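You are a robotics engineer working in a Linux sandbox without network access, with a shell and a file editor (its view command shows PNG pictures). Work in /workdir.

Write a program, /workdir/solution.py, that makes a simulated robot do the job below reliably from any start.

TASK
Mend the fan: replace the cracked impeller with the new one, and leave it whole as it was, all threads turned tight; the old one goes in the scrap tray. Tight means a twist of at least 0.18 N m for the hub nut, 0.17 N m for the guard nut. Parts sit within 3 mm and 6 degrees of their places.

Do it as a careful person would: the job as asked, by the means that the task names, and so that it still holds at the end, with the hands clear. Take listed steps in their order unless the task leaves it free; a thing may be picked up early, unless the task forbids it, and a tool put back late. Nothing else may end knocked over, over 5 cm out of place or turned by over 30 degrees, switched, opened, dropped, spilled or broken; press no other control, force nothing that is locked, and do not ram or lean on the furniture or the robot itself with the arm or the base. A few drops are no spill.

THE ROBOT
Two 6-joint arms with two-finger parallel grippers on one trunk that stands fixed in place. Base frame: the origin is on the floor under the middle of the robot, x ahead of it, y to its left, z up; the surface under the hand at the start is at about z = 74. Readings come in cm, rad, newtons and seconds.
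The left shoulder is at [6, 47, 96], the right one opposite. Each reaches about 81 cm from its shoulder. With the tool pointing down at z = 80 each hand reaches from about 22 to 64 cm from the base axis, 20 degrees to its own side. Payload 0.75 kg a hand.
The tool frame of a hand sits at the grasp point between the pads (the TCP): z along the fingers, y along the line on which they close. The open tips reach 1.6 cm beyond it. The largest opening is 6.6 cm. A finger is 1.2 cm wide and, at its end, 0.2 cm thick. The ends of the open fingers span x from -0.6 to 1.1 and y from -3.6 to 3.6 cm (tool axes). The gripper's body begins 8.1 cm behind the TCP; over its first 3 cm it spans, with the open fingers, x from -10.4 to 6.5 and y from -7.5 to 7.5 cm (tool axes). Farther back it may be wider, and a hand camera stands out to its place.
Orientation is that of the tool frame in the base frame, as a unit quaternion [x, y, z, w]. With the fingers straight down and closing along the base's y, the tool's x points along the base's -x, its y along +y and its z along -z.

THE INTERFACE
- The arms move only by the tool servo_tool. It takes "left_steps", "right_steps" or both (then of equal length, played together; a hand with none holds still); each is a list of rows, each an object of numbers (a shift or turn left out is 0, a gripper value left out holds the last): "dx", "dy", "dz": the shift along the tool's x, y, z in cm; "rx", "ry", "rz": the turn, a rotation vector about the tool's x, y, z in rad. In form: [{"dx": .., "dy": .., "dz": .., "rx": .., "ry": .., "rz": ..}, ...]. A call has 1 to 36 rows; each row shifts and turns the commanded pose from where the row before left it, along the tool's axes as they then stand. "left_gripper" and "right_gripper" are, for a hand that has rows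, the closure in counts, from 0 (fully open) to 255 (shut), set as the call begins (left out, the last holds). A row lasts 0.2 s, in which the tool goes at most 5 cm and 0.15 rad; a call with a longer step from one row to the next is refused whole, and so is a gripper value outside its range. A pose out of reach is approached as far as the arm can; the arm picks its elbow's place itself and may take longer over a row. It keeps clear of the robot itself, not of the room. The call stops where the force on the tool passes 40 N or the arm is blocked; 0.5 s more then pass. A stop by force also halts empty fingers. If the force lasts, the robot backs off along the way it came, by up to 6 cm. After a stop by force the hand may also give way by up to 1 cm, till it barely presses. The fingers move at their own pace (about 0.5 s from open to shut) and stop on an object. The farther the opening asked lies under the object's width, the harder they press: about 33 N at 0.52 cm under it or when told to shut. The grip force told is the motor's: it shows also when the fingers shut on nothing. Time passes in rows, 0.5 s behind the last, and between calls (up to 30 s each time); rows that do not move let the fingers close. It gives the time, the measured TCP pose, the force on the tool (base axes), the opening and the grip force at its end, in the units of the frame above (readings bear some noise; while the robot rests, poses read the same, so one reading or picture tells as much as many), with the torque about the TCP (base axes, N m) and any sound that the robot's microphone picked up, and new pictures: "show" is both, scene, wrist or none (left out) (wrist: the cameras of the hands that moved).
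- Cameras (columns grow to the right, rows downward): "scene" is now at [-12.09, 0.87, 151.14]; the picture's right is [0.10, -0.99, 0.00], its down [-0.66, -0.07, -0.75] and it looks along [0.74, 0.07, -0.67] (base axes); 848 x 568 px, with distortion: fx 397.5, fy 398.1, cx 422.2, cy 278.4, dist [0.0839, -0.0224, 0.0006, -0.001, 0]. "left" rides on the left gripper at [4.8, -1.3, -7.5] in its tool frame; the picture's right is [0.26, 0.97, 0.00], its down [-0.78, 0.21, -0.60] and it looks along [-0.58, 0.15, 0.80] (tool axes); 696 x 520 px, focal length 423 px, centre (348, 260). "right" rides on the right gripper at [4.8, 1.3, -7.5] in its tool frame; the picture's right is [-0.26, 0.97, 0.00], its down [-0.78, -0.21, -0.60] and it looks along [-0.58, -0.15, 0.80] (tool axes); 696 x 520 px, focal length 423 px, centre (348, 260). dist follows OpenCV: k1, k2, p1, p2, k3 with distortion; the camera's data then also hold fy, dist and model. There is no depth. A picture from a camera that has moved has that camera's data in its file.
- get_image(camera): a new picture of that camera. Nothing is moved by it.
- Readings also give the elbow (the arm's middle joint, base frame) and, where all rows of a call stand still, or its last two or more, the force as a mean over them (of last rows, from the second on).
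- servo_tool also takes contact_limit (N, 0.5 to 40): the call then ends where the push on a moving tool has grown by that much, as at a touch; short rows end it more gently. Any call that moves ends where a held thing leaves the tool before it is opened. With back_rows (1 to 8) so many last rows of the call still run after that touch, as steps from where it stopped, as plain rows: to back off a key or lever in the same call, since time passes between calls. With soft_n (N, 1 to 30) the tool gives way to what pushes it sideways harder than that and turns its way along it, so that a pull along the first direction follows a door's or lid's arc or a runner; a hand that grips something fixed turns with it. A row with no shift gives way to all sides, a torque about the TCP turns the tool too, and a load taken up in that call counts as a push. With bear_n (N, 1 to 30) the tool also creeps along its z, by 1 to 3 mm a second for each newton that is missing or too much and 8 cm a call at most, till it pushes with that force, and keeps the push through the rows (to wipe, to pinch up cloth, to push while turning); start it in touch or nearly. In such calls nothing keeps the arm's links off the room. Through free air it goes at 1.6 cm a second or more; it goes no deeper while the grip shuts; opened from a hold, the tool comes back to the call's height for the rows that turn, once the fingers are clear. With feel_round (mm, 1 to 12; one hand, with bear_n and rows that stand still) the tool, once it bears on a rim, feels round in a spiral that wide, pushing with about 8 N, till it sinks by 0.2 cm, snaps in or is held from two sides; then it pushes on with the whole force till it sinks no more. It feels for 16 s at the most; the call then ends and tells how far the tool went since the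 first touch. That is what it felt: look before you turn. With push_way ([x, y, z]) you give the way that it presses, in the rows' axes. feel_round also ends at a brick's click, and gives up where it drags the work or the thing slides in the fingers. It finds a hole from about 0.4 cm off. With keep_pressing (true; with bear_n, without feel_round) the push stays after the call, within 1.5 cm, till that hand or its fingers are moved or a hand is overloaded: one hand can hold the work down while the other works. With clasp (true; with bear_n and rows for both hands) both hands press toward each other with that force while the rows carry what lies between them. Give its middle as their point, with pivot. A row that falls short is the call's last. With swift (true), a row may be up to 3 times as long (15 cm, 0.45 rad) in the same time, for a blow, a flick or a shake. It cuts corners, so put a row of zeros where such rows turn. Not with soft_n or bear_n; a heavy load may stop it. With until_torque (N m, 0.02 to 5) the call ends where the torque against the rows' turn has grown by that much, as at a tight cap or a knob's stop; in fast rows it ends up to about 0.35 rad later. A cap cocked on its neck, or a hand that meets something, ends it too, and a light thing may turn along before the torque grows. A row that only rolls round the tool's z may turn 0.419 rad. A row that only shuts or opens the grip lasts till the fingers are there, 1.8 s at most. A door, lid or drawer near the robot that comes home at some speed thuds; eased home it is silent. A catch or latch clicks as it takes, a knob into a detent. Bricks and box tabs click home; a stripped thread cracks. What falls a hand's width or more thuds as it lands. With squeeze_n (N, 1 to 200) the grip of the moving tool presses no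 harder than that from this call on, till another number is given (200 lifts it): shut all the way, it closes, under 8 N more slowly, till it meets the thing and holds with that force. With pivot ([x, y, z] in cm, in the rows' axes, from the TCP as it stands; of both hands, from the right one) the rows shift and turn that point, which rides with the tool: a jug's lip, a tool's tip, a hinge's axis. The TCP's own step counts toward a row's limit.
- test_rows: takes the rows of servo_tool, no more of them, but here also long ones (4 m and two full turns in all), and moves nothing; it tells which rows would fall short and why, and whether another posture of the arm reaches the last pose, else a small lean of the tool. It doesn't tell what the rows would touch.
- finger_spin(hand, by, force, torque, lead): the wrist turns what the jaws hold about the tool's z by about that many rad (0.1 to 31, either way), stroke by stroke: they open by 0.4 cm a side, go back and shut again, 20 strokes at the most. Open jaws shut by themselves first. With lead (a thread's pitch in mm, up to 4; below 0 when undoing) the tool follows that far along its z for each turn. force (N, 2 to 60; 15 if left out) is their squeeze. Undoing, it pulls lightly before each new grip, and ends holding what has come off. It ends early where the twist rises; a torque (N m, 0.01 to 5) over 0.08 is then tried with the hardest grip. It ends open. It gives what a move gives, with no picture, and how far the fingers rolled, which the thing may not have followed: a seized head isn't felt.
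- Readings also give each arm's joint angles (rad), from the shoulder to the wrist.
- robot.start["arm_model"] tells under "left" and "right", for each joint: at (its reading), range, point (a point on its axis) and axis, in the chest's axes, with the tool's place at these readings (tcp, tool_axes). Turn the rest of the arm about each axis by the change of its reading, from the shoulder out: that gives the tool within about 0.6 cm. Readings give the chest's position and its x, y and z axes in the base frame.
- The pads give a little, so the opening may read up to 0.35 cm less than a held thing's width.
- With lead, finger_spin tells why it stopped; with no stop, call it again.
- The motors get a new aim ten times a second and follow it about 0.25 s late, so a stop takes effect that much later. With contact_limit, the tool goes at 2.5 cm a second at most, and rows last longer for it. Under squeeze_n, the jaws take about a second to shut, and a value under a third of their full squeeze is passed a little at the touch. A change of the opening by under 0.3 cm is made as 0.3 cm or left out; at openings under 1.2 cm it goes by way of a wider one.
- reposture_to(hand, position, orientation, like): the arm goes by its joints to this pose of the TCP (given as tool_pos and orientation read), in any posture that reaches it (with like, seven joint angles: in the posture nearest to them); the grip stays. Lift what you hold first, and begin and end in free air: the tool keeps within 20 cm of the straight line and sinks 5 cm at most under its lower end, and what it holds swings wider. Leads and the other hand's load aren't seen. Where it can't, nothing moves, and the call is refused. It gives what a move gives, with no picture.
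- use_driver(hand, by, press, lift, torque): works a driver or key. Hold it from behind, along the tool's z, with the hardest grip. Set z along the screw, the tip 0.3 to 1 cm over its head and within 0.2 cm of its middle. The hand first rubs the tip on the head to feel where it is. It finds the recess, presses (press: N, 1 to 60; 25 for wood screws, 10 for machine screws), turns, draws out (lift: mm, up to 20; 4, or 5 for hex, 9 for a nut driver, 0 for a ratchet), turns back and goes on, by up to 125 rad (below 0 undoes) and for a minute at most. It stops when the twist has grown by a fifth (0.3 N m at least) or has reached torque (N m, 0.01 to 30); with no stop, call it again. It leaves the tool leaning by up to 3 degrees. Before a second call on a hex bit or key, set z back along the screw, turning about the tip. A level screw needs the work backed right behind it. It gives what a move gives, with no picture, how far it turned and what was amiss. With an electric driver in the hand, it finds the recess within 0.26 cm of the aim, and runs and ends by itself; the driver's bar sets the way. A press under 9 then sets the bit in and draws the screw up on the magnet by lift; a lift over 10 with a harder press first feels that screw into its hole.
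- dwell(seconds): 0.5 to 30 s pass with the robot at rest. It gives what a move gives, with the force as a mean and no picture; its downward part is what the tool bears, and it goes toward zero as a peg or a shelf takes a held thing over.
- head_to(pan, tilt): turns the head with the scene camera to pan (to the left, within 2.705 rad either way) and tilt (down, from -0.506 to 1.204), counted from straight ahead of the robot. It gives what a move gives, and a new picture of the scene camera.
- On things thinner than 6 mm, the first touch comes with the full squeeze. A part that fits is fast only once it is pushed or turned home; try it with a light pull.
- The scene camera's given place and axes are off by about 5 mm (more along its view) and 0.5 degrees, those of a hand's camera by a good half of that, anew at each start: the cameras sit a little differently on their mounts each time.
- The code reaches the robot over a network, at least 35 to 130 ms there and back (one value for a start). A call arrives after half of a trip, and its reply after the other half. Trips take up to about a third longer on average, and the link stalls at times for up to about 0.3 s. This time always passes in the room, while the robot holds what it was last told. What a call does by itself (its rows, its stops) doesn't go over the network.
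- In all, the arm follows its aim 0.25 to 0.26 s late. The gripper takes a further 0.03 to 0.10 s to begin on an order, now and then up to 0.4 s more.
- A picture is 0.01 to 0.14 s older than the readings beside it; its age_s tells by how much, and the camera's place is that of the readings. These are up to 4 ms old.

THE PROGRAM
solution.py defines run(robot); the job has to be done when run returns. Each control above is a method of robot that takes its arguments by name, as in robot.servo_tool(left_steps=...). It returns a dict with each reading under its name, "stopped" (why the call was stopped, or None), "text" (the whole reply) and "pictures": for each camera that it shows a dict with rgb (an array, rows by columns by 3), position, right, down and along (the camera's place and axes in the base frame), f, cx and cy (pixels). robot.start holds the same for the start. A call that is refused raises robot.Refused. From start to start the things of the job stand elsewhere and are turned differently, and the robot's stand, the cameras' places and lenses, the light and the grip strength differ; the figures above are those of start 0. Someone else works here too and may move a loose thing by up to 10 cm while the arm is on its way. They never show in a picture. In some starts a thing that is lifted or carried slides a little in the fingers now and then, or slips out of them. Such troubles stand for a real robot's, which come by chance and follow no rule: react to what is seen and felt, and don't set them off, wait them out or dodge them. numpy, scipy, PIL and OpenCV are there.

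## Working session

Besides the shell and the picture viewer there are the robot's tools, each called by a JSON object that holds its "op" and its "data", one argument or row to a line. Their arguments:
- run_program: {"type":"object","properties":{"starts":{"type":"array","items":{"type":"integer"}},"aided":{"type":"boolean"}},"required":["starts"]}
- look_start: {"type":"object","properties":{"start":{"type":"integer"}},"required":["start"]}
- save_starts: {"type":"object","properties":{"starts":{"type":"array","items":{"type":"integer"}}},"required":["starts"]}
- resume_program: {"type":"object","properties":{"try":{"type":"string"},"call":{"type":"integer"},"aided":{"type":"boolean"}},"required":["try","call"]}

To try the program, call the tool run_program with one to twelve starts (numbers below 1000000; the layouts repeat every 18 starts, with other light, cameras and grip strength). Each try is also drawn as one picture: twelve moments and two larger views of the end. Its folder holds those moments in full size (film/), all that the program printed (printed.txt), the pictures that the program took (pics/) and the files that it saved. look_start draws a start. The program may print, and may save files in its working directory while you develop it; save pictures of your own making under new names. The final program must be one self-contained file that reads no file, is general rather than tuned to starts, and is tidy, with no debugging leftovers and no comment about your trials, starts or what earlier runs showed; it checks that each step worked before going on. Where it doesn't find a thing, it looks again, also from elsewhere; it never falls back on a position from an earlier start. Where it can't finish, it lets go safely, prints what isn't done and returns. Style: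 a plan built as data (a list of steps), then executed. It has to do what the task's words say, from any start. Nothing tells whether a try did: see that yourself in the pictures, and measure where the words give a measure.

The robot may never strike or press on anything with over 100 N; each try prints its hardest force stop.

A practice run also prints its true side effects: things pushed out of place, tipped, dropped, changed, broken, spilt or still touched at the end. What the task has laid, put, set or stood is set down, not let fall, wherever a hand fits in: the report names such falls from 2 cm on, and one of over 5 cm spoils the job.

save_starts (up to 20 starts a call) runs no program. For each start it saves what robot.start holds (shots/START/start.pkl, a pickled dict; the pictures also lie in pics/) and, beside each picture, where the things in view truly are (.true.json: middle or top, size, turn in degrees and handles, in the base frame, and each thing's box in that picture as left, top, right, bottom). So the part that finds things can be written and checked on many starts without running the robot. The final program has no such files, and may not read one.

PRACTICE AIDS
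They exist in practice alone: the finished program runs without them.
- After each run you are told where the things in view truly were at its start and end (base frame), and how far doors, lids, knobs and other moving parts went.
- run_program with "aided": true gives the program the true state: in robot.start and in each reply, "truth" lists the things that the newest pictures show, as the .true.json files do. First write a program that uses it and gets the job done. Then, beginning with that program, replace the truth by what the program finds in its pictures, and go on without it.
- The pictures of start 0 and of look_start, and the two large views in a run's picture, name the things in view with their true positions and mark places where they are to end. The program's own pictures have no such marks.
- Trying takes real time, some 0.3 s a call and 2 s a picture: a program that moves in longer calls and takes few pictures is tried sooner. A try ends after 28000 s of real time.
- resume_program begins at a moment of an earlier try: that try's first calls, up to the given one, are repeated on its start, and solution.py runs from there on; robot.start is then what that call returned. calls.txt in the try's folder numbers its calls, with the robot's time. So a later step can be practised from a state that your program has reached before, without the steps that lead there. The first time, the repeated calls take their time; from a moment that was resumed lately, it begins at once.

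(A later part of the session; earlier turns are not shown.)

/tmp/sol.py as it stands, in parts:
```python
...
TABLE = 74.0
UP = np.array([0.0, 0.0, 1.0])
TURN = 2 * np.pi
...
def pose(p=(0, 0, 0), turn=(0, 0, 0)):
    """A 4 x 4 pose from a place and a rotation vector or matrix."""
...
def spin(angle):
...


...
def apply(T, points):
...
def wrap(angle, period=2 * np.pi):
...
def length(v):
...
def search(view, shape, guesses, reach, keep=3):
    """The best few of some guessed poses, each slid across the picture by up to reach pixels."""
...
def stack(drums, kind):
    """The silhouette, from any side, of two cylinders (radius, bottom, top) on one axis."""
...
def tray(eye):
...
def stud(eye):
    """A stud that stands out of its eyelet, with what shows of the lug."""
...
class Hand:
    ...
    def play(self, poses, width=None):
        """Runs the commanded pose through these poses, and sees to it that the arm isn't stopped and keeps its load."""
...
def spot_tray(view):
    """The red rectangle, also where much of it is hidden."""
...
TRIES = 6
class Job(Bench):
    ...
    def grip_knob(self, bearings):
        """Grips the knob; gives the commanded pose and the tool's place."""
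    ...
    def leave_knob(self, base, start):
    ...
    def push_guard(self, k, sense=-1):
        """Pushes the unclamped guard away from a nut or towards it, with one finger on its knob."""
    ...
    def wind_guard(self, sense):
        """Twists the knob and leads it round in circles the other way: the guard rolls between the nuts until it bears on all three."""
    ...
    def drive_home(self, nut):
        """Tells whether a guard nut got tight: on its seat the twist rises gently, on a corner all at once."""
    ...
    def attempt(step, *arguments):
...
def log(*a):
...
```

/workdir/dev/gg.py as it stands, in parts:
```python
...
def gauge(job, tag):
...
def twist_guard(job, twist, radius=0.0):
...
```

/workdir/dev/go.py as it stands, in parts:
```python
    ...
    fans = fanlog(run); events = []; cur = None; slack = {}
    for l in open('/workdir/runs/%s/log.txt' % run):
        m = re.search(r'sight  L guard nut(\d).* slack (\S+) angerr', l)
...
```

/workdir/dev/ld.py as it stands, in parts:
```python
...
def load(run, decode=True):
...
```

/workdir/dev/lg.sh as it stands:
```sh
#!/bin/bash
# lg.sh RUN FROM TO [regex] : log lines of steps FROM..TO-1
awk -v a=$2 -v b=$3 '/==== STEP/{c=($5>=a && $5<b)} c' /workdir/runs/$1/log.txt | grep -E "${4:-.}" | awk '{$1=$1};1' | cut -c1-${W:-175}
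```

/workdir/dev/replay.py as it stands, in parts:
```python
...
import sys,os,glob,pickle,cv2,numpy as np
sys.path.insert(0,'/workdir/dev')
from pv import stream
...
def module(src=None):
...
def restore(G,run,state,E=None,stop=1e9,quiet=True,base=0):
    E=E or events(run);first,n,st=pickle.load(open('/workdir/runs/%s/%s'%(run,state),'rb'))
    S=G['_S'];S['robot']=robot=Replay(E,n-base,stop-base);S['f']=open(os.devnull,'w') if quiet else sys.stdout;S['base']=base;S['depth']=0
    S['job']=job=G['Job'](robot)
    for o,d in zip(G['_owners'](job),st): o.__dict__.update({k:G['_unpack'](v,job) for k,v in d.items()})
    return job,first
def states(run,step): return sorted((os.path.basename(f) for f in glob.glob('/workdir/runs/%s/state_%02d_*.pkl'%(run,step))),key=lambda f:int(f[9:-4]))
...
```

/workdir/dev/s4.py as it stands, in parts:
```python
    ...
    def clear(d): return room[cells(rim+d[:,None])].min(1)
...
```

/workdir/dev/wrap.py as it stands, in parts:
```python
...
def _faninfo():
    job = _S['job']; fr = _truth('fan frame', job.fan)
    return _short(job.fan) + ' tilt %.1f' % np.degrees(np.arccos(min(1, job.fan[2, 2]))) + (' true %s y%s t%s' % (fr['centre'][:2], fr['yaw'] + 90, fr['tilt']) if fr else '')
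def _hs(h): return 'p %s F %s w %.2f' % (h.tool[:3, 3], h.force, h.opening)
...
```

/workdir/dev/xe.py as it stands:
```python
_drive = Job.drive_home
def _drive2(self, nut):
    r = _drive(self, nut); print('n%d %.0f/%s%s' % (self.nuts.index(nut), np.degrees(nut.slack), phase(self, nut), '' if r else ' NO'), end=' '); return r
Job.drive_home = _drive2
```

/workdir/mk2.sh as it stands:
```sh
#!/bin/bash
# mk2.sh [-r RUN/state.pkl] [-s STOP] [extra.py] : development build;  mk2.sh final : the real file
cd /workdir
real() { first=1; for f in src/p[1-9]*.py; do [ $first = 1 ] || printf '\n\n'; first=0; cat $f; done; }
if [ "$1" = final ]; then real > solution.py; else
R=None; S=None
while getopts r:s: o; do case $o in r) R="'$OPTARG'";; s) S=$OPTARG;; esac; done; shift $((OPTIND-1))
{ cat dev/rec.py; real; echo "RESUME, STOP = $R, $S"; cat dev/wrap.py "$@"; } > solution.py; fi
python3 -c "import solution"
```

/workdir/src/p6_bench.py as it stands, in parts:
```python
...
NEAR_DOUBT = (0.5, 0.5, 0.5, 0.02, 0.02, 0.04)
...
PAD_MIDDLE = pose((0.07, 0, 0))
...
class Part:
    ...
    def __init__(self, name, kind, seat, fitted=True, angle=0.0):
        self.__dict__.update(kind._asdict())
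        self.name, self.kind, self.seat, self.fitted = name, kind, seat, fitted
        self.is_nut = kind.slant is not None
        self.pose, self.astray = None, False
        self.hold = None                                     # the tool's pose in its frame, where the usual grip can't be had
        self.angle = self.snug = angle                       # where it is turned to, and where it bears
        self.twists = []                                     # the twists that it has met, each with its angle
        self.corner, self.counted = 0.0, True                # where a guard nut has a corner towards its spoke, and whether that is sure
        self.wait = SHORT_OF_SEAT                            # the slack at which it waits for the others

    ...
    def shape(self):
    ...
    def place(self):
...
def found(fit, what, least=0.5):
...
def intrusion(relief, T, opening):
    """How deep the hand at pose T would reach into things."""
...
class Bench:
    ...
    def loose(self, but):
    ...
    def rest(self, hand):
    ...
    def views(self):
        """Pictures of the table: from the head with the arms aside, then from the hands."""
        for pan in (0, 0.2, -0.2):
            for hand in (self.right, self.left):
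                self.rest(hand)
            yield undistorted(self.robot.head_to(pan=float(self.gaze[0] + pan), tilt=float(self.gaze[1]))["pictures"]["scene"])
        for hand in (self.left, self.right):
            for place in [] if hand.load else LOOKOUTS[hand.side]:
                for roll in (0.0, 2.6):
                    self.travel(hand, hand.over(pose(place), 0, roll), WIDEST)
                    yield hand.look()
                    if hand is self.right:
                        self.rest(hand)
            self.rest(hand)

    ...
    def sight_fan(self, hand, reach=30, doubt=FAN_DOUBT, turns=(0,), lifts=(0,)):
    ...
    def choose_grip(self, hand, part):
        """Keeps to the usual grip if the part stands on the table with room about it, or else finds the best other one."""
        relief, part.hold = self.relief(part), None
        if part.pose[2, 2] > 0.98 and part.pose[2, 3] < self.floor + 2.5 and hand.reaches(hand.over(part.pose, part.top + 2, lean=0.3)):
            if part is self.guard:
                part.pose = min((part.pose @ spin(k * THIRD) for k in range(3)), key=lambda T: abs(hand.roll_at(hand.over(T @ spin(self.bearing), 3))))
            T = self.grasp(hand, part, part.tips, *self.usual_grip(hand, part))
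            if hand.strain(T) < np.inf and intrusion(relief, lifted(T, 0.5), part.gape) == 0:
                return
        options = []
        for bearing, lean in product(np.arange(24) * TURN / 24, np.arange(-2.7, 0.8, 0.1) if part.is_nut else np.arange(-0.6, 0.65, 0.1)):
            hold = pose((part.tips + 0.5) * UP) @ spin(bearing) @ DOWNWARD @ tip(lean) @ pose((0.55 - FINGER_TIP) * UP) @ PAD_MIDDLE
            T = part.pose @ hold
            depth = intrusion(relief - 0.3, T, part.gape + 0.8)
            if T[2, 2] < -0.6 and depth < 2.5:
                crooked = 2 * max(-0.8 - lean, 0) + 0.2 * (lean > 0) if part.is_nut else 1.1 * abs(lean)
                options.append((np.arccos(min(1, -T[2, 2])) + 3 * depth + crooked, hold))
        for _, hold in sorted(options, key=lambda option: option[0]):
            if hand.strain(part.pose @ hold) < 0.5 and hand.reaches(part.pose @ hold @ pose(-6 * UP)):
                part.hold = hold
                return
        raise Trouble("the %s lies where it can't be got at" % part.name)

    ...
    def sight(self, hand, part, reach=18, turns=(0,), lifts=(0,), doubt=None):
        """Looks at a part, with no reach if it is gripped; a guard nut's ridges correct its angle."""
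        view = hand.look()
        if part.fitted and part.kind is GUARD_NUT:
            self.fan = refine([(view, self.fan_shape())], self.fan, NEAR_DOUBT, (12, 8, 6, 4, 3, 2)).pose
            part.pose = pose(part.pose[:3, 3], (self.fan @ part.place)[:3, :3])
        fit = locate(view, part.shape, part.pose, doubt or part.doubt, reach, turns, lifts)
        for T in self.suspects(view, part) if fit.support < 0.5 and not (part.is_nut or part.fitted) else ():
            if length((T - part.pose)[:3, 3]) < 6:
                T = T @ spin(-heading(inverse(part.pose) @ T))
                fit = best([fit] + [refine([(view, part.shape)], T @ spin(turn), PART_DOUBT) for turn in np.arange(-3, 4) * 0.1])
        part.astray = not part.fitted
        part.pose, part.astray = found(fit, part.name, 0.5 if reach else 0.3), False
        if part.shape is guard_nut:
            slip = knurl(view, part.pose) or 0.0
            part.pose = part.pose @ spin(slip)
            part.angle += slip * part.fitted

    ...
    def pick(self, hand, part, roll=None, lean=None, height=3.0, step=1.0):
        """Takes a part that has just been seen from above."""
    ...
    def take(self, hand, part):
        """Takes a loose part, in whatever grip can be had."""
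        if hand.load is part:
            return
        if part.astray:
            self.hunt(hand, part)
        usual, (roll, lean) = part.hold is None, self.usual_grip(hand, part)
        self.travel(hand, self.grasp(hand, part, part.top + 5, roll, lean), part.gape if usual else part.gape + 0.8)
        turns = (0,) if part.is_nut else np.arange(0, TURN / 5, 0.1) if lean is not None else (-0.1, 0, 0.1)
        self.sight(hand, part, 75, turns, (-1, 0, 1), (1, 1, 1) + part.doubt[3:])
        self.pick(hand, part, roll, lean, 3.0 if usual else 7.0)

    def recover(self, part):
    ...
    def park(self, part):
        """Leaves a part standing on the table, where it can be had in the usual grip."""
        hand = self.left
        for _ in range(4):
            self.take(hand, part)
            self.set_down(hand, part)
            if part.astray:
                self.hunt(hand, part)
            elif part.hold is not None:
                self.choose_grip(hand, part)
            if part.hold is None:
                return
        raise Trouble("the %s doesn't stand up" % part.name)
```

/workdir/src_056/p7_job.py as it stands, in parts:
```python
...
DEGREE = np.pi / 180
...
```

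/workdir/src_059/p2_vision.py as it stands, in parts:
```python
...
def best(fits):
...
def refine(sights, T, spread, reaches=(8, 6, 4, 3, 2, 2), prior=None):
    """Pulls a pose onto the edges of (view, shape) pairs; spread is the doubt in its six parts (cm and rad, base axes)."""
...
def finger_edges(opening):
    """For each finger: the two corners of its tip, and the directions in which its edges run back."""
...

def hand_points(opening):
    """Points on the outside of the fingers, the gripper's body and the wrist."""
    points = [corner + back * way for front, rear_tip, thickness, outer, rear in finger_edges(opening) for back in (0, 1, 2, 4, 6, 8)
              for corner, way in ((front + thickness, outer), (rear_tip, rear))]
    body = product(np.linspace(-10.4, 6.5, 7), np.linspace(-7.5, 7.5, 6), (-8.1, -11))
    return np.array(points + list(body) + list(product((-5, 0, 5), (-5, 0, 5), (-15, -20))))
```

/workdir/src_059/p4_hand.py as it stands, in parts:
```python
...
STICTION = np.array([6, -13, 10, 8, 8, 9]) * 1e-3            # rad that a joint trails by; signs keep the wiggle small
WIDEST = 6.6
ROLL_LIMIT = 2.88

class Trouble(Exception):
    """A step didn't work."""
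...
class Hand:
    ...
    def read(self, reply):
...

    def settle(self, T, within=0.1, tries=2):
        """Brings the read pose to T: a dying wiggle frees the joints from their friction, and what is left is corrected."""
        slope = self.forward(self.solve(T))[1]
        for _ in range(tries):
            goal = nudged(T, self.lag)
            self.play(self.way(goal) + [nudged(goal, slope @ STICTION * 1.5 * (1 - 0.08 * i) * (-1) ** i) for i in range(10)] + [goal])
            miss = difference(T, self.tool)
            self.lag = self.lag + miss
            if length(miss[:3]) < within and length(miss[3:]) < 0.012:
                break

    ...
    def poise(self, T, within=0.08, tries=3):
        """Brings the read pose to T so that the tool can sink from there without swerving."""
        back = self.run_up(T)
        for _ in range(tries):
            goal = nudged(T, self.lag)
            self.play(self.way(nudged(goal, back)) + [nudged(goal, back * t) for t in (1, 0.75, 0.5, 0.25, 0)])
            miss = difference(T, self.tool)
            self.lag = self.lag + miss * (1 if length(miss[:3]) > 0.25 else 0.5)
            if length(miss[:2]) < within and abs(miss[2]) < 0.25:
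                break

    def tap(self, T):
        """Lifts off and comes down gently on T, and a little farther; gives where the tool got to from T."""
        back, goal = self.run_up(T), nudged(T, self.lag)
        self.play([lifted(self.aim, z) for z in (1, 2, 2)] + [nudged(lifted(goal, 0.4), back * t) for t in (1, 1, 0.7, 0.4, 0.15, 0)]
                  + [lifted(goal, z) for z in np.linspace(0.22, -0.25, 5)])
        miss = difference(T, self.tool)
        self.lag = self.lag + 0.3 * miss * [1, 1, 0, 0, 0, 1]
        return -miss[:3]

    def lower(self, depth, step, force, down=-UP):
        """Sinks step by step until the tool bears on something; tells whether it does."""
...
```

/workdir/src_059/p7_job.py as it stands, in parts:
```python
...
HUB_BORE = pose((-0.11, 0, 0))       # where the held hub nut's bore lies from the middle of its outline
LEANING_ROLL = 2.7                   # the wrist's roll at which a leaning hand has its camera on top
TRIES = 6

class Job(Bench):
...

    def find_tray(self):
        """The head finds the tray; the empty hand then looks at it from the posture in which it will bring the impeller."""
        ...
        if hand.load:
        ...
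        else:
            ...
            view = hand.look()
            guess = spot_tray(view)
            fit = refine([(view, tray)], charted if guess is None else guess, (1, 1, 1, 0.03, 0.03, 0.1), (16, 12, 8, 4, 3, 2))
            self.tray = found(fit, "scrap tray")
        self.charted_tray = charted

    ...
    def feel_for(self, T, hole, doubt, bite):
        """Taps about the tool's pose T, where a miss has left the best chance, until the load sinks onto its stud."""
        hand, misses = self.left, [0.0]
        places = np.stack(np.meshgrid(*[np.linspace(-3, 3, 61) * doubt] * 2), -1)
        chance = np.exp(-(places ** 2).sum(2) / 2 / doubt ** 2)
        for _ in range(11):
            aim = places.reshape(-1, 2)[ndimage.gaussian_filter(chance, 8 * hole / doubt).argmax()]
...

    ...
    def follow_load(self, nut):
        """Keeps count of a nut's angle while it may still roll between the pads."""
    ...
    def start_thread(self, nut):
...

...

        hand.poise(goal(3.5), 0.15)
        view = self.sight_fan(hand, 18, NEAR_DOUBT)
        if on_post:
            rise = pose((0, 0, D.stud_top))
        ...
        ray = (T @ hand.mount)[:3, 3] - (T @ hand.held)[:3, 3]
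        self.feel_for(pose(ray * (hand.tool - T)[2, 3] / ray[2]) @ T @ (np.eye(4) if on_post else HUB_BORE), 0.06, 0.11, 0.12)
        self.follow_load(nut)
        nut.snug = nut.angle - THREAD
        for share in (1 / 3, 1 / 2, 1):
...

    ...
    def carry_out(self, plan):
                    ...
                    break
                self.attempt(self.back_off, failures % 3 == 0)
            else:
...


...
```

```bash
cd /workdir && python3 - <<'EOF'
import re,glob,pickle,numpy as np
L=[]
for f in glob.glob('runs/059_*/log.txt'):
    if '39' in f: continue
    for l in open(f):
        m=re.search(r'(settle|poise) (.) .*lag \[(.*?)\]',l)
        if m: L.append([float(x) for x in m[3].split()]+[m[2]=='R'])
L=np.array(L); np.set_printoptions(precision=3,suppress=True)
for r in (0,1): print(len(L[L[:,3]==r]),np.percentile(L[L[:,3]==r,:3],[0,1,50,99,100],axis=0).T)
R=[]
for f in glob.glob('runs/059_*/state_*.pkl'):
    if '39' in f: continue
    st=pickle.load(open(f,'rb'))[2]; R+= [st[1]['lag'][3:],st[2]['lag'][3:]]
print(np.percentile(R,[0,1,50,99,100],axis=0).T)
EOF
W=200 dev/lg.sh 059_start53 20 21 'start_thread|tap |lower|poise|!!|sight_load|stroke|pull' | cut -d' ' -f2- | head -70
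```

```text
1284 [[-0.73  -0.53   0.11   1.14   1.47 ]
 [-0.87  -0.71  -0.01   0.67   0.79 ]
 [-1.64  -1.433  0.31   1.922  2.34 ]]
59 [[-0.48  -0.428 -0.03   0.185  0.22 ]
 [-0.33  -0.324  0.01   0.227  0.25 ]
 [-0.7   -0.694  0.17   1.105  1.18 ]]
[[-0.04  -0.036 -0.002  0.006  0.023]
 [-0.016 -0.011  0.     0.014  0.021]
 [-0.022 -0.017  0.     0.013  0.024]]
#977 start_thread guard nut2
#995 pull L 3.00 1.00 15 [0. 0. 1.] = False p [46.01 59.51 78.89] F [ 0.5 0. -2.3] w 2.34
#996 sight_load L = sup 0.75 n24 held [0.01 0.02 3. ]@-154 tilt 1.8 w 2.34
#998 sight_load L = sup 0.79 n24 held [0.05 0.02 2.92]@-155 tilt 5.6 w 2.34
#1000 poise L [26.2 8.01 91.7 ]@-113 0.15 = miss [0.12 0.02 0.09] lag [0.18 0.05 0. ]
#1002 poise L [26.37 7.99 88.65]@-112 = miss [ 0.03 0.06 -0.08] lag [ 0.19 0.08 -0.04]
#1003 sight_load L = sup 0.75 n24 held [0.06 0.01 2.9 ]@-155 tilt 4.3 w 2.34
#1004 poise L [25.66 8.25 88.4 ]@-113 0.15 = miss [-0. 0.05 -0.02] lag [ 0.19 0.11 -0.05]
#1011 lower L 1.50 0.10 3 = True p [25.57 8.23 87.83] F [-0.4 1.4 3.7] w 2.34
#1012 tap L [26.18 8.13 87.83]@-113 = [-0.16 -0.01 -0.02] p [26.02 8.12 87.81] F [-0.2 0.6 4.7] w 2.34
#1013 tap L [26.19 8.13 87.83]@-113 = [-0.18 -0.03 -0.06] p [26.01 8.1 87.77] F [-1. 0.4 4.5] w 2.34
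#1014 tap L [26.19 8.13 87.83]@-113 = [-0.17 0. -0.06] p [26.02 8.13 87.77] F [-1.4 1.8 4.7] w 2.34
#1015 tap L [26.19 8.13 87.83]@-113 = [-0.03 -0.01 -0.05] p [26.16 8.12 87.78] F [-0.7 2.1 4.2] w 2.33
#1016 tap L [26.24 8.16 87.83]@-113 = [-0.06 0.04 0.02] p [26.18 8.2 87.85] F [-1.3 0.9 4.5] w 2.35
#1017 tap L [26.26 8.08 87.83]@-113 = [-0.06 -0. 0.01] p [26.2 8.08 87.84] F [-0.8 -1. 4. ] w 2.35
#1018 tap L [26.29 8.15 87.83]@-113 = [-0.04 0.05 0.01] p [26.25 8.2 87.84] F [-1.7 1.1 5.8] w 2.35
#1019 tap L [26.3 8.08 87.83]@-113 = [-0.02 0.08 0.03] p [26.28 8.16 87.86] F [-0.7 0.9 4.3] w 2.35
#1020 tap L [26.13 8.01 87.83]@-113 = [ 0.02 0.05 -0.02] p [26.15 8.06 87.81] F [-1.7 1.2 4.3] w 2.35
#1021 tap L [26.28 8.03 87.83]@-113 = [-0.08 0.02 -0.02] p [26.2 8.05 87.81] F [-1.9 1.3 4.8] w 2.35
#1022 tap L [26.1 8.24 87.83]@-113 = [-0.02 0.05 0.04] p [26.08 8.29 87.87] F [-1.4 1.4 5. ] w 2.35
#1022 !! feel_for Trouble("the guard nut doesn't find its place")
#1023 start_thread guard nut2
#1025 sight_load L = sup 0.92 n26 held [0.39 0.04 3.16]@-165 tilt 4.0 w 2.37
#1027 poise L [26.23 8.57 91.76]@-123 0.15 = miss [-0.06 0.02 0.07] lag [ 0.19 -0.09 -0.14]
#1030 poise L [26.44 8.45 88.89]@-123 = miss [-0.01 -0.05 0.04] lag [ 0.24 -0.09 -0.1 ]
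#1031 sight_load L = sup 0.88 n26 held [0.4 0.03 3.15]@-165 tilt 3.9 w 2.37
#1032 poise L [26.67 8.24 88.73]@-124 0.15 = miss [-0.08 -0.02 -0.09] lag [ 0.2 -0.1 -0.15]
#1040 lower L 1.50 0.10 3 = True p [26.67 8.24 88.14] F [-0.3 0.1 4. ] w 2.37
#1041 tap L [26.31 8.56 88.14]@-124 = [-0.19 -0.01 -0.17] p [26.12 8.55 87.97] F [-1. 0.2 3.5] w 2.37
#1042 sight_load L = sup 0.85 n26 held [0.43 0.02 3.1 ]@-165 tilt 3.6 w 2.37
#1043 stroke guard nut2 -1.67 False = tw 0.08 ang 1904 slack 2063 F [ 2.3 -6.9 0.5]
#1044 sight_load L = sup 0.92 n26 held [0.46 0.03 3.1 ]@-164 tilt 4.2 w 2.34
#1045 stroke guard nut2 -1.67 False = tw 0.09 ang 1806 slack 1965 F [-1.8 -4.7 5.5]
#1046 sight_load L = sup 0.87 n24 held [0.47 0.01 3.08]@-164 tilt 4.0 w 2.34
#1047 stroke guard nut2 -1.67 False = tw 0.10 ang 1711 slack 1869 F [-4.9 4.3 7. ]
#1048 sight_load L = sup 0.78 n24 held [0.45 0.02 3.09]@-164 tilt 3.1 w 2.34
#1055 pull L 2.10 0.30 6 = False p [25.64 8.92 88.48] F [-1. 0. -0.8] w 2.34
#1055 !! start_thread Trouble("the thread of the guard nut hasn't taken")
#1056 start_thread guard nut2
#1059 sight_load L = sup 0.79 n24 held [0.35 0.04 3.4 ]@-157 tilt 3.4 w 2.29
#1060 poise L [26. 8.61 92.03]@-116 0.15 = miss [ 0.04 -0.02 0.08] lag [ 0.28 -0.11 -0.11]
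#1062 poise L [26.23 8.52 89.11]@-116 = miss [ 0.02 -0.04 0.09] lag [ 0.29 -0.13 -0.06]
#1063 sight_load L = sup 0.87 n25 held [0.38 0.01 3.37]@-159 tilt 4.0 w 2.29
#1064 poise L [25.55 8.84 88.87]@-118 0.15 = miss [ 0.05 0.04 -0.05] lag [ 0.31 -0.11 -0.09]
#1072 lower L 1.50 0.10 3 = True p [25.33 8.79 88.25] F [-1.2 0.4 4.3] w 2.29
#1073 tap L [26.06 8.68 88.25]@-118 = [-0.15 -0.04 -0.05] p [25.91 8.64 88.2 ] F [-0.6 0.3 3.9] w 2.28
#1074 tap L [26.07 8.68 88.25]@-118 = [-0.14 -0.06 -0.07] p [25.93 8.62 88.18] F [-0.4 0.8 3.2] w 2.28
#1075 lower L 0.42 0.10 3 [ 0.07 -0.02 -1. ] = True p [25.89 8.59 88.08] F [-0.6 0. 8. ] w 2.28
#1076 sight_load L = sup 0.83 n25 held [0.4 0.02 3.34]@-158 tilt 4.4 w 2.28
#1077 stroke guard nut2 -1.70 False = tw 0.05 ang 1541 slack 2060 F [-0.6 -0.9 5.2]
#1078 sight_load L = sup 0.88 n25 held [ 0.44 -0.01 3.28]@-158 tilt 4.7 w 2.29
#1079 stroke guard nut2 -1.70 False = tw 0.01 ang 1443 slack 1963 F [-1. -0.5 1.4]
#1080 sight_load L = sup 0.79 n25 held [ 0.43 -0. 3.3 ]@-158 tilt 4.7 w 2.29
#1081 stroke guard nut2 -1.70 False = tw 0.13 ang 1345 slack 1864 F [-3.1 8.4 12.6]
#1082 sight_load L = sup 0.73 n25 held [0.46 0.01 3.23]@-157 tilt 3.9 w 2.29
#1089 pull L 2.10 0.30 6 = False p [25.84 9.33 88.26] F [-1.4 0.5 -1.7] w 2.29
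#1089 !! start_thread Trouble("the thread of the guard nut hasn't taken")
#1104 lower L 5.50 0.30 6 = True p [42.36 34.11 77.1 ] F [-3.1 3. 13.1] w 2.29
#1109 start_thread guard nut2
#1125 pull L 3.00 1.00 15 [0. 0. 1.] = False p [41.87 34.24 78.75] F [ 0.2 0. -1.6] w 2.34
#1126 sight_load L = sup 0.84 n25 held [-0. 0.03 2.97]@159 tilt 1.0 w 2.34
#1128 sight_load L = sup 0.84 n25 held [0.04 0.02 2.88]@160 tilt 5.3 w 2.34
#1130 poise L [25.9 8.28 91.46]@-114 0.15 = miss [-0.05 -0. 0.01] lag [ 0.38 -0.17 0.02]
#1132 poise L [26.08 8.17 88.58]@-114 = miss [ 0.04 0.03 -0.03] lag [ 0.4 -0.15 0. ]
#1133 sight_load L = sup 0.80 n25 held [0.03 0.03 2.89]@160 tilt 4.0 w 2.34
#1134 poise L [26.31 7.99 88.44]@-114 0.15 = miss [-0.01 -0.06 0.06] lag [ 0.4 -0.19 0.03]
#1140 lower L 1.50 0.10 3 = True p [26.21 7.99 87.87] F [ 0.6 -0.5 3.5] w 2.34
#1141 tap L [25.9 8.23 87.87]@-114 = [-0.13 -0.06 -0.1 ] p [25.77 8.17 87.77] F [-0.3 0. 3.7] w 2.34
#1142 tap L [25.91 8.23 87.87]@-114 = [-0. 0.08 -0.05] p [25.91 8.31 87.82] F [-0.2 1.4 4.2] w 2.34
#1143 tap L [25.91 8.19 87.87]@-114 = [-0.07 0.05 -0.03] p [25.84 8.24 87.84] F [-1.1 0.8 3.8] w 2.34
```

```bash
cd /workdir && for s in 49 43 37; do echo "== $s"; grep -B3 '!! fit' runs/059_start$s/log.txt | awk '{$1=$1};1' | cut -c1-215; done
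```

```text
== 49
528.6 #386 stroke guard nut2 5.77 True = tw 0.05 ang 738 slack 978 F [0. 3. 2.8]
528.6 #386 regrip guard nut2 2.88
532.6 #387 centre L guard nut2 1.25 0.22 2.88 there=True
532.6 #388 !! fit guard nut sup 0.45 n34 [25.62 8.22 84.74]@-142
--
1222.5 #838 sight_load L = sup 0.70 n24 held [ 0.08 -0.07 2.77]@-140 tilt 1.1 w 2.31
1226.9 #843 pull L 2.10 0.30 6 = True p [42.4 5.98 87.87] F [0.4 1. 5.2] w 2.31
1226.9 #843 release guard nut0
1227.9 #845 !! fit guard nut sup 0.48 n33 [42.49 6.01 85.08]@107
== 43
813.4 #565 sight R cracked impeller = sup 0.80 n176 [32.51 9.77 80.12]@-1 true [32.7, 9.0, 81.8] y-109.0 t0 off [-0.98 -0.03 4.58]
815.2 #566 lift R cracked impeller 7.20 0.80 15
826.6 #575 pull R 7.20 0.80 15 [-0.01 -0.04 1. ] = False p [32.22 8.89 90.62] F [ 0.7 0.2 -1.4] w 4.22
826.6 #576 !! fit cracked impeller in the fingers sup 0.34 n153 [32.4 10.09 85.93]@-2
--
1124.2 #784 centre L guard 5.02 0.20 None None
1132.3 #786 settle L [57.95 25.05 80.57]@-159 0.20 = miss [0.15 0. 0.44] lag [0.37 0.04 0.36]
1132.3 #787 suspects . guard = ()
1132.3 #787 !! fit guard sup 0.08 n282 [57.5 24.84 73.6 ]@23
== 37
```

```bash
cd /workdir && python3 dev/pv.py 059_start49 388,845 && cp v/a.png v/b1.png && python3 dev/pv.py 059_start43 576,787 && cp v/a.png v/b2.png && python3 -c "
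import cv2,numpy as np
a,b=cv2.imread('v/b1.png'),cv2.imread('v/b2.png'); print(a.shape,b.shape); w=min(a.shape[1],b.shape[1]); cv2.imwrite('v/a.png',np.vstack([a[:,:w],b[:,:w]]))"; for s in $(ls runs | grep '^059_'); do grep -ohE 'sight  L (guard|hub) nut.* sup \S+' runs/$s/log.txt | awk '{print $NF}' | sort -n | head -4 | tr '\n' ' '; echo $s; done
```

```text
(340, 1500, 3) (340, 1500, 3)
0.57 0.61 0.62 0.66 059_start37
0.71 0.72 0.73 0.74 059_start39
0.74 0.74 0.74 0.75 059_start40
0.64 0.65 0.68 0.71 059_start42
0.56 0.57 0.59 0.59 059_start43
0.66 0.67 0.72 0.73 059_start44
0.69 0.69 0.69 0.70 059_start48
0.52 0.56 0.59 0.60 059_start49
0.67 0.69 0.71 0.71 059_start50
0.54 0.60 0.60 0.60 059_start52
0.62 0.64 0.67 0.67 059_start53
0.69 0.70 0.71 0.72 059_start54
```

View /workdir/v/a.png

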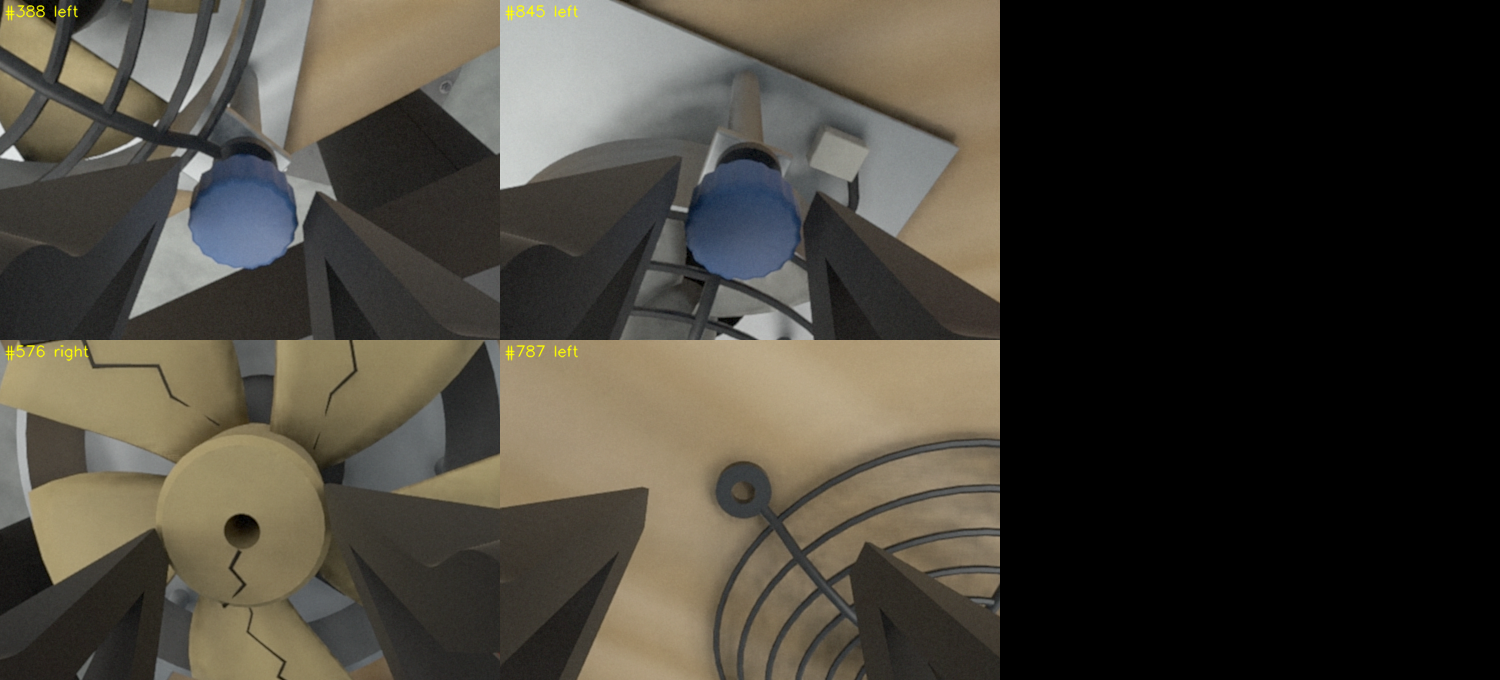

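```bash
cd /workdir && python3 - <<'EOF'
import re,glob,numpy as np
np.set_printoptions(precision=2,suppress=True)
out={}
for f in sorted(glob.glob('runs/059_*/log.txt')+glob.glob('runs/054_*/log.txt')):
    cur=None
    for l in open(f):
        m=re.search(r'start_thread +(\w+) nut',l)
        if m: cur=m[1]; k=0
        if 'STEP' in l or ' stroke ' in l: cur=None
        m=re.search(r'sight_load .*held \[(.*?)\]',l)
        if m and cur:
            x=[float(v) for v in m[1].split()]; out.setdefault(cur,[]).append(x)
            if np.hypot(*x[:2])>0.22: print(f[5:16],l.split()[1],cur,x,end='; ')
print()
for k,v in out.items(): print(k,len(v),np.percentile(v,[0,5,50,95,100],axis=0).T)
EOF
```

```text
054_start20 #642 hub [-0.3, 0.01, 3.39]; 054_start20 #644 hub [-0.31, 0.01, 3.39]; 054_start20 #649 hub [-0.28, 0.01, 3.33]; 054_start27 #614 hub [-0.22, 0.03, 2.93]; 059_start37 #892 guard [-0.33, 0.02, 3.55]; 059_start37 #898 guard [-0.3, 0.02, 3.53]; 059_start37 #907 guard [-0.28, 0.02, 3.52]; 059_start48 #2243 guard [-0.22, 0.04, 3.18]; 059_start48 #2250 guard [-0.28, 0.03, 3.25]; 059_start48 #2256 guard [-0.22, -0.02, 3.21]; 059_start48 #2803 guard [-0.3, 0.05, 3.37]; 059_start48 #2809 guard [-0.33, 0.04, 3.43]; 059_start48 #2817 guard [-0.4, 0.01, 3.4]; 059_start52 #989 guard [-0.92, 0.13, 3.84]; 059_start53 #1025 guard [0.39, 0.04, 3.16]; 059_start53 #1031 guard [0.4, 0.03, 3.15]; 059_start53 #1042 guard [0.43, 0.02, 3.1]; 059_start53 #1059 guard [0.35, 0.04, 3.4]; 059_start53 #1063 guard [0.38, 0.01, 3.37]; 059_start53 #1076 guard [0.4, 0.02, 3.34]; 059_start54 #694 hub [-0.22, 0.02, 2.89]; 059_start54 #696 hub [-0.22, 0.02, 2.87]; 059_start54 #701 hub [-0.23, 0.02, 2.89]; 059_start54 #715 hub [-0.23, 0.02, 2.9]; 059_start54 #860 guard [-0.22, 0.03, 3.13]; 
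hub 69 [[-0.31 -0.23 -0.07  0.02  0.16]
 [-0.02  0.    0.02  0.04  0.04]
 [ 2.72  2.77  2.87  2.99  3.39]]
guard 231 [[-0.92 -0.21 -0.08  0.08  0.43]
 [-0.08  0.    0.03  0.05  0.13]
 [ 2.7   2.86  3.01  3.29  3.84]]
```

```bash
cd /workdir && python3 - <<'EOF'
def sub(p, old, new, n=1):
    s=open(p).read(); assert s.count(old)==n, (p, old, s.count(old)); open(p,'w').write(s.replace(old,new))
p='src/p2_vision.py'
sub(p,'''def hand_points(opening):
    """Points on the outside of the fingers, the gripper's body and the wrist."""
    points = [corner + back * way for front, rear_tip, thickness, outer, rear in finger_edges(opening) for back in (0, 1, 2, 4, 6, 8)
              for corner, way in ((front + thickness, outer), (rear_tip, rear))]
    body = product(np.linspace(-10.4, 6.5, 7), np.linspace(-7.5, 7.5, 6), (-8.1, -11))
    return np.array(points + list(body) + list(product((-5, 0, 5), (-5, 0, 5), (-15, -20))))''',
'''BODY = np.array([*product(np.linspace(-10.4, 6.5, 7), np.linspace(-7.5, 7.5, 6), (-8.1, -11)), *product((-5, 0, 5), (-5, 0, 5), (-15, -20))])


def hand_points(opening):
    """Points on the outside of the fingers, the gripper's body and the wrist."""
    return np.r_[BODY, [corner + back * way for front, rear_tip, thickness, outer, rear in finger_edges(opening) for back in (0, 1, 2, 4, 6, 8)
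                        for corner, way in ((front + thickness, outer), (rear_tip, rear))]]''')
p='src/p4_hand.py'
sub(p,'WIDEST = 6.6\n','GREATEST_LAG = np.array([1.6, 1.2, 2.4, 0.06, 0.06, 0.06])   # how far the command may be set off from where the tool is wanted\nWIDEST = 6.6\n')
sub(p,'''    def settle(self, T, within=0.1, tries=2):''','''    def learn(self, miss):
        self.lag = np.clip(self.lag + miss, -GREATEST_LAG, GREATEST_LAG)

    def settle(self, T, within=0.1, tries=2):''')
sub(p,'''            self.lag = self.lag + miss
''','''            if self.force[2] > 14 and miss[2] < -0.3:
                raise Trouble("the %s hand bears on something" % self.side)
            self.learn(miss)
''')
sub(p,'self.lag = self.lag + miss * (1 if length(miss[:3]) > 0.25 else 0.5)','self.learn(miss * (1 if length(miss[:3]) > 0.25 else 0.5))')
sub(p,'self.lag = self.lag + 0.3 * miss * [1, 1, 0, 0, 0, 1]','self.learn(0.4 * miss * [1, 1, 0, 0, 0, 1])')
p='src/p6_bench.py'
sub(p,'''        self.angle = self.snug''','''        self.tried = []                                      # the directions from which it was reached for in vain
        self.angle = self.snug''')
sub(p,'''        options = []
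        for bearing, lean in product(''','''        options, foot = [], min(apply(part.pose, hull)[:, 2].min() for hull in part.hulls)
        relief += (foot - self.floor) * (foot < self.floor + 2.5) - 0.3
        for bearing, lean in product(''')
sub(p,'''            depth = intrusion(relief - 0.3, T, part.gape + 0.8)
            if T[2, 2] < -0.6 and depth < 2.5:''','''            depth = intrusion(relief, T, part.gape + 0.8)
            if T[2, 2] < -0.6 and depth < 2.5 and apply(T, BODY)[:, 2].min() > foot + 1:''')
sub(p,'''                options.append((np.arccos(min(1, -T[2, 2])) + 3 * depth + crooked, hold))''',
'''                futile = sum(T[:3, 2] @ way > 0.95 for way in part.tried)
                options.append((np.arccos(min(1, -T[2, 2])) + 3 * depth + crooked + futile, hold))''')
sub(p,'found(fit, part.name, 0.5 if reach else 0.3), False','found(fit, part.name, 0.5 if not part.fitted else 0.4 if reach else 0.3), False')
sub(p,'''        self.pick(hand, part, roll, lean, 3.0 if usual else 7.0)
''','''        part.tried.append(hand.tool[:3, 2])
        self.pick(hand, part, roll, lean, 3.0 if usual else 7.0)
        part.tried.clear()
''')
p='src/p7_job.py'
sub(p,'TRIES = 6','TRIES = 8')
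sub(p,'''            guess = spot_tray(view)
            fit = refine([(view, tray)], charted if guess is None else guess, (1, 1, 1, 0.03, 0.03, 0.1), (16, 12, 8, 4, 3, 2))
            self.tray = found(fit, "scrap tray")''','''            guess = spot_tray(view)
            guess = pose(np.r_[(charted if guess is None else guess)[:2, 3], TABLE], (charted if guess is None else guess)[:3, :3])
            fits = [refine([(view, tray)], guess @ spin(turn), (1, 1, 0.5, 0.03, 0.03, 0.1), (16, 12, 8, 4, 3, 2)) for turn in (0, TURN / 4)]
            self.tray = found(best(fits), "scrap tray")''')
sub(p,'''until the load sinks onto its stud."""
        hand, misses = self.left, [0.0]
        places = np.stack(np.meshgrid(*[np.linspace(-3, 3, 61) * doubt] * 2), -1)
        chance = np.exp(-(places ** 2).sum(2) / 2 / doubt ** 2)
        for _ in range(11):''','''until the load sinks onto its stud; gives that place."""
        hand, misses = self.left, [0.0]
        places = np.stack(np.meshgrid(*[np.linspace(-4, 4, 81) * doubt] * 2), -1)
        chance = (1 + (places ** 2).sum(2) / 6 / doubt ** 2) ** -3
        for _ in range(15):''')
sub(p,'''- bite:
                return
''','''- bite:
                return pose(np.r_[reached, 0]) @ T
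''')
sub(p,'''        for _ in range(4):
            hand.lower(6, 0.3, 4''','''        for _ in range(7):
            hand.lower(6, 0.3, 4''')
sub(p,'''        self.sight_fan(hand, 18, NEAR_DOUBT)
        # A touch''','''        if abs(hand.held[0, 3] + PAD_MIDDLE[0, 3]) > 0.3:
            self.park(nut)
            raise Trouble("the %s had slid in the fingers" % nut.name)
        self.sight_fan(hand, 18, NEAR_DOUBT)
        # A touch''')
sub(p,'''        self.feel_for(pose(ray * (hand.tool - T)[2, 3] / ray[2]) @ T @ (np.eye(4) if on_post else HUB_BORE), 0.06, 0.11, 0.12)
        self.follow_load(nut)
''','''        T = pose(ray * (hand.tool - T)[2, 3] / ray[2]) @ T @ (np.eye(4) if on_post else HUB_BORE)
        for _ in range(3):
            T = self.feel_for(T, 0.06, 0.11, 0.12)
            self.follow_load(nut)
            if abs(wrap(nut.angle - angle)) < 3 * DEGREE or not on_post:
                break
            T = T @ spin(wrap(nut.angle - angle))
''')
sub(p,'''        for hand in (self.left, self.right):
            if not hand.load and hand.opening''','''        for part in self.loose(self.left.load or self.right.load):
            part.astray = part.astray or part.hold is not None
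        for hand in (self.left, self.right):
            hand.lag = np.zeros(6)
            if not hand.load and hand.opening''')
sub(p,'failures % 3 == 0','failures % 2 == 0')
EOF
grep -n "def best" -A3 src/p2_vision.py; grep -n "def refine" -A32 src/p2_vision.py | head -50
```

```text
142:def best(fits):
143-    return max(fits, key=lambda fit: fit.support)
144-
145-
146:def refine(sights, T, spread, reaches=(8, 6, 4, 3, 2, 2), prior=None):
147-    """Pulls a pose onto the edges of (view, shape) pairs; spread is the doubt in its six parts (cm and rad, base axes)."""
148-    prior = T if prior is None else prior
149-    doubt = 1 / np.square(spread)
150-    for reach in reaches:
151-        offset, clear, weight, slope = (np.concatenate(x) for x in zip(*(v.match(s, T, reach) for v, s in sights)))
152-        step, known = np.zeros(6), difference(T, prior)
153-        for scale in (0.6 * reach, 0.4 * reach, 0.25 * reach, 0.25 * reach):
154-            w = clear * weight / (1 + ((offset - slope @ step) / scale) ** 2) / max(1, reach / 3)
155-            step = np.linalg.solve(slope.T @ (slope * w[:, None]) + np.diag(doubt), slope.T @ (w * offset) - doubt * known)
156-        T = nudged(T, step)
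157-    agree = clear * (np.abs(offset - slope @ step) < 1.2)
158-    return Fit(T, float((agree * weight).sum() / (weight.sum() + 1e-9)), len(offset))
159-
160-
161-def search(view, shape, guesses, reach, keep=3):
162-    """The best few of some guessed poses, each slid across the picture by up to reach pixels."""
163-    blur = 1.5
164-    slopes = [np.concatenate([cv2.Sobel(cv2.GaussianBlur(image, (0, 0), blur), -1, *order) / 8
165-                              for image in (view.tone.mean(2, keepdims=True).repeat(2, 2), view.insides)], axis=2)[..., 1:]
166-              for order in ((1, 0), (0, 1))]
167-    shifts = np.stack(np.meshgrid(*[np.arange(-reach, reach + 1, 3)] * 2), -1)
168-    limit = np.array(view.masked.shape[::-1]) - 1
169-    found = []
170-    for T in guesses:
171-        edges, pixels, normals, half = view.trace(shape, T, clip=False)
172-        near = np.all((pixels > -reach) & (pixels < limit + reach), axis=1)
173-        normals[(half > 0) & (np.arange(len(half)) % 2 > 0)] *= -1
174-        pixels = pixels + normals * np.where(half > 0, np.maximum(half, blur), 0)[:, None]
175-        edges, pixels, normals = only(edges, near), pixels[near], normals[near]
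176-        x, y = np.moveaxis(np.clip(np.round(pixels).astype(int) + shifts[:, :, None], 0, limit), -1, 0)
177-        slope = slopes[0][y, x, edges.kind] * normals[:, 0] + slopes[1][y, x, edges.kind] * normals[:, 1]
178-        strength = np.where(edges.kind == ANY, np.abs(slope), np.maximum(-slope, 0))
```

```bash
cd /workdir && python3 - <<'EOF'
p='src/p7_job.py'; s=open(p).read()
old=s[s.index("            guess = spot_tray(view)\n"):s.index("            self.tray = found(best(fits)")]
new='''            guess = spot_tray(view)
            fits = [refine([(view, tray)], (charted if guess is None else guess) @ spin(turn), (1, 1, 0.5, 0.03, 0.03, 0.1), (16, 12, 8, 4, 3, 2))
                    for turn in (0, TURN / 4)]
'''
open(p,'w').write(s.replace(old,new))
EOF
cat > dev/ft.py <<'EOF'
import sys,re; sys.path.insert(0,'/workdir/dev')
from replay import *
G=module()
for run in sorted(os.listdir('/workdir/runs')):
    if not run.startswith('059_') or not states(run,13): continue
    job,_=restore(G,run,states(run,13)[0])
    try:
        job.rest(job.left); job.old.pose=job.fan@job.old.seat; job.find_tray()
    except BaseException as e: print(run,repr(e)); continue
    L=open('/workdir/runs/%s/log.txt'%run).read(); L=L[L.index('find_tray'):]; old=re.search(r'= (\[.*?\]@\S+?)\[',L[L.index('travel R'):].split('\n',1)[1])[1]
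    lying=re.findall(r'lower R.*p \[(.*?)\]',L)[:1]
    print(run[4:],G['_S']['fit'],G['_short'](job.tray),'tilt %.1f'%np.degrees(np.arccos(job.tray[2,2])),'old',old,lying)
EOF
python3 dev/ft.py
```

```text
start37 sup 1.00 n72 [ 36.87 -15.92  73.66]@88 tilt 1.1 old [ 36.87 -15.92  73.66]@88 [' 36.81 -15.9   79.18']
start40 sup 1.00 n68 [ 37.06 -24.52  73.66]@88 tilt 1.6 old [ 37.06 -24.52  73.66]@88 [' 36.96 -24.83  78.74']
start42 sup 1.00 n82 [ 44.75 -24.14  74.27]@96 tilt 2.3 old [ 44.75 -24.14  74.27]@96 [' 44.64 -24.64  79.21']
start43 sup 1.00 n78 [ 39.37 -16.93  74.07]@100 tilt 2.7 old [ 39.37 -16.93  74.07]@100 [' 38.89 -17.71  80.  ']
start44 sup 1.00 n75 [ 37.56 -16.    74.2 ]@-106 tilt 2.0 old [ 36.93 -17.52  72.55]@164 [' 36.86 -18.12  79.14']
start48 sup 1.00 n81 [ 43.51 -17.18  73.97]@94 tilt 0.8 old [ 43.51 -17.17  73.97]@94 [' 43.47 -17.75  79.11']
start49 sup 1.00 n87 [ 45.58 -18.25  73.88]@99 tilt 3.5 old [ 45.58 -18.25  73.88]@99 [' 45.67 -18.53  78.89']
start52 sup 1.00 n77 [ 45.48 -25.66  74.3 ]@93 tilt 3.4 old [ 45.48 -25.66  74.3 ]@93 [' 45.51 -26.23  79.39']
start53 sup 1.00 n70 [ 42.81 -16.09  73.63]@71 tilt 3.4 old [ 42.81 -16.09  73.63]@71 [' 42.64 -16.6   78.72']
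start54 sup 1.00 n75 [ 43.86 -22.8   73.5 ]@66 tilt 4.0 old [ 43.86 -22.8   73.5 ]@66 [' 43.95 -22.73  79.34']
```

```bash
cd /workdir
cat > dev/xf.py <<'EOF'
def wind(job, sense, radius=1.4, twist=0.16, up=0.0):
    hand, rows = job.left, np.arange(36)
    base, start = job.grip_knob(np.arange(6) * TURN / 6)
    radii, twists = np.interp(rows, (-1, 2, 22, 35), (0, radius, radius, 0)), np.interp(rows, (-1, 2, 35), (0, twist / 2, twist))
    hand.play([pose(radii[i] * spin(-sense * i * TURN / 9)[:3, 0] + up * UP) @ base @ spin(-sense * twists[i]) for i in rows])
    job.leave_knob(hand.aim, start)
def experiment(job, plan):
    N = job.nuts
    def G(tag): gauge(job, tag)
    for k in range(3): job.push_guard(k); turn(job, k, 15, 0.45, 0.3)
    G('parked')
    job.wind_guard(1); G('wind1')
    job.wind_guard(1); G('wind2')
    wind(job, 1, 2.2); G('big')
    for k in range(3): turn(job, k, 12.5, 0.45, 0.3)
    G('park13')
    job.wind_guard(1); G('wind13')
    for n in N: job.drive_home(n)
    G('home'); print()
    for _ in range(3):
        if job.attempt(job.raise_guard_nuts): break
    for t in (0.15, -0.15, 0.15): twist_guard(job, t); G('zero%+.2f' % t)
    print()
    for k in (2, 1, 0): job.push_guard(k); turn(job, k, 15, 0.45, 0.3)
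    G('parked210')
    job.wind_guard(1); G('wind1')
    for n in N: job.drive_home(n)
    G('home')
EOF
./mk2.sh final && timeout 500 python3 dev/mock.py 0 3 2>&1 | tail -5; ./mk2.sh -r 059:21 dev/tw.py dev/gg.py dev/xe.py dev/xf.py
```

```text
start 0 t 1286 calls 957 cpu 20 tall 2718 [(np.float64(44.0), np.float64(-22.0))]
start 3 t 1286 calls 952 cpu 21 tall 3038 [(np.float64(39.0), np.float64(-18.0))]
```

{"op": "resume_program", "data": {
  "try": "059_start48",
  "call": 1137,
  "aided": true
}}

```text
start 48: the program ran to its end; ended at 3301 s after 1057 calls; force stops 0; side effects: none; picture: runs/060_start48/film.png
truly, at the start (base frame, cm): fan frame middle [37.2, 10.9, 79.7], turned -111.0 degrees; new impeller middle [34.3, 43.9, 76.0], turned -84.0 degrees; fan guard middle [38.2, 10.6, 86.3], turned -111.0 degrees; hub nut middle [37.2, 10.9, 85.0], turned -111.0 degrees; guard nut middle [46.4, 7.4, 85.7], turned -111.0 degrees; guard nut middle [35.6, 20.7, 85.7], turned -111.0 degrees; guard nut middle [29.5, 4.7, 85.7], turned -111.0 degrees; cracked impeller middle [37.2, 10.9, 81.8], turned -111.0 degrees; fan scrap top [43.5, -17.1, 74.4], turned -87.0 degrees; scrap tray middle [43.5, -17.1, 75.7], turned -87.0 degrees; leaflet middle [65.5, 24.4, 87.3], turned -84.0 degrees
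truly, at the end (base frame, cm): fan frame middle [28.8, 16.6, 79.7], turned -124.0 degrees; new impeller middle [28.7, 16.6, 81.8], turned 144.0 degrees; fan guard middle [29.7, 16.0, 86.3], turned -123.0 degrees; hub nut middle [28.8, 16.6, 85.0], turned -24.0 degrees; guard nut middle [37.0, 11.1, 85.7], turned -71.0 degrees; guard nut middle [29.4, 26.5, 85.7], turned -41.0 degrees; guard nut middle [19.9, 12.2, 85.7], turned -57.0 degrees; cracked impeller middle [43.4, -16.8, 76.4], turned -116.0 degrees; fan scrap top [43.5, -17.1, 74.4], turned -87.0 degrees; scrap tray middle [43.5, -17.1, 75.7], turned -87.0 degrees; leaflet middle [65.5, 24.4, 87.3], turned -84.0 degrees
n0[]16/36 n1[]15/36 n2[]17/35 n0[]12/33 n1[]13/34 n2[]13/33 n0 -14/7 n1 -14/7 n2 -13/7 
trouble: a guard nut jammed
trouble: a guard nut jammed
trouble: a guard nut jammed
tw(-0.50 -0.16 F[-0.9  1.5  0.6]) tw(0.49 0.31 F[-0.9 -0.6 -0.8]) tw(-0.49 -0.11 F[-0.2 -0.7  1.7]) 
n2[]15/36 n1[]16/37 n0[]15/36 n0 -14/7 n1 -13/8 n2 -14/7 t 3300 calls 2194 cpu 79
```

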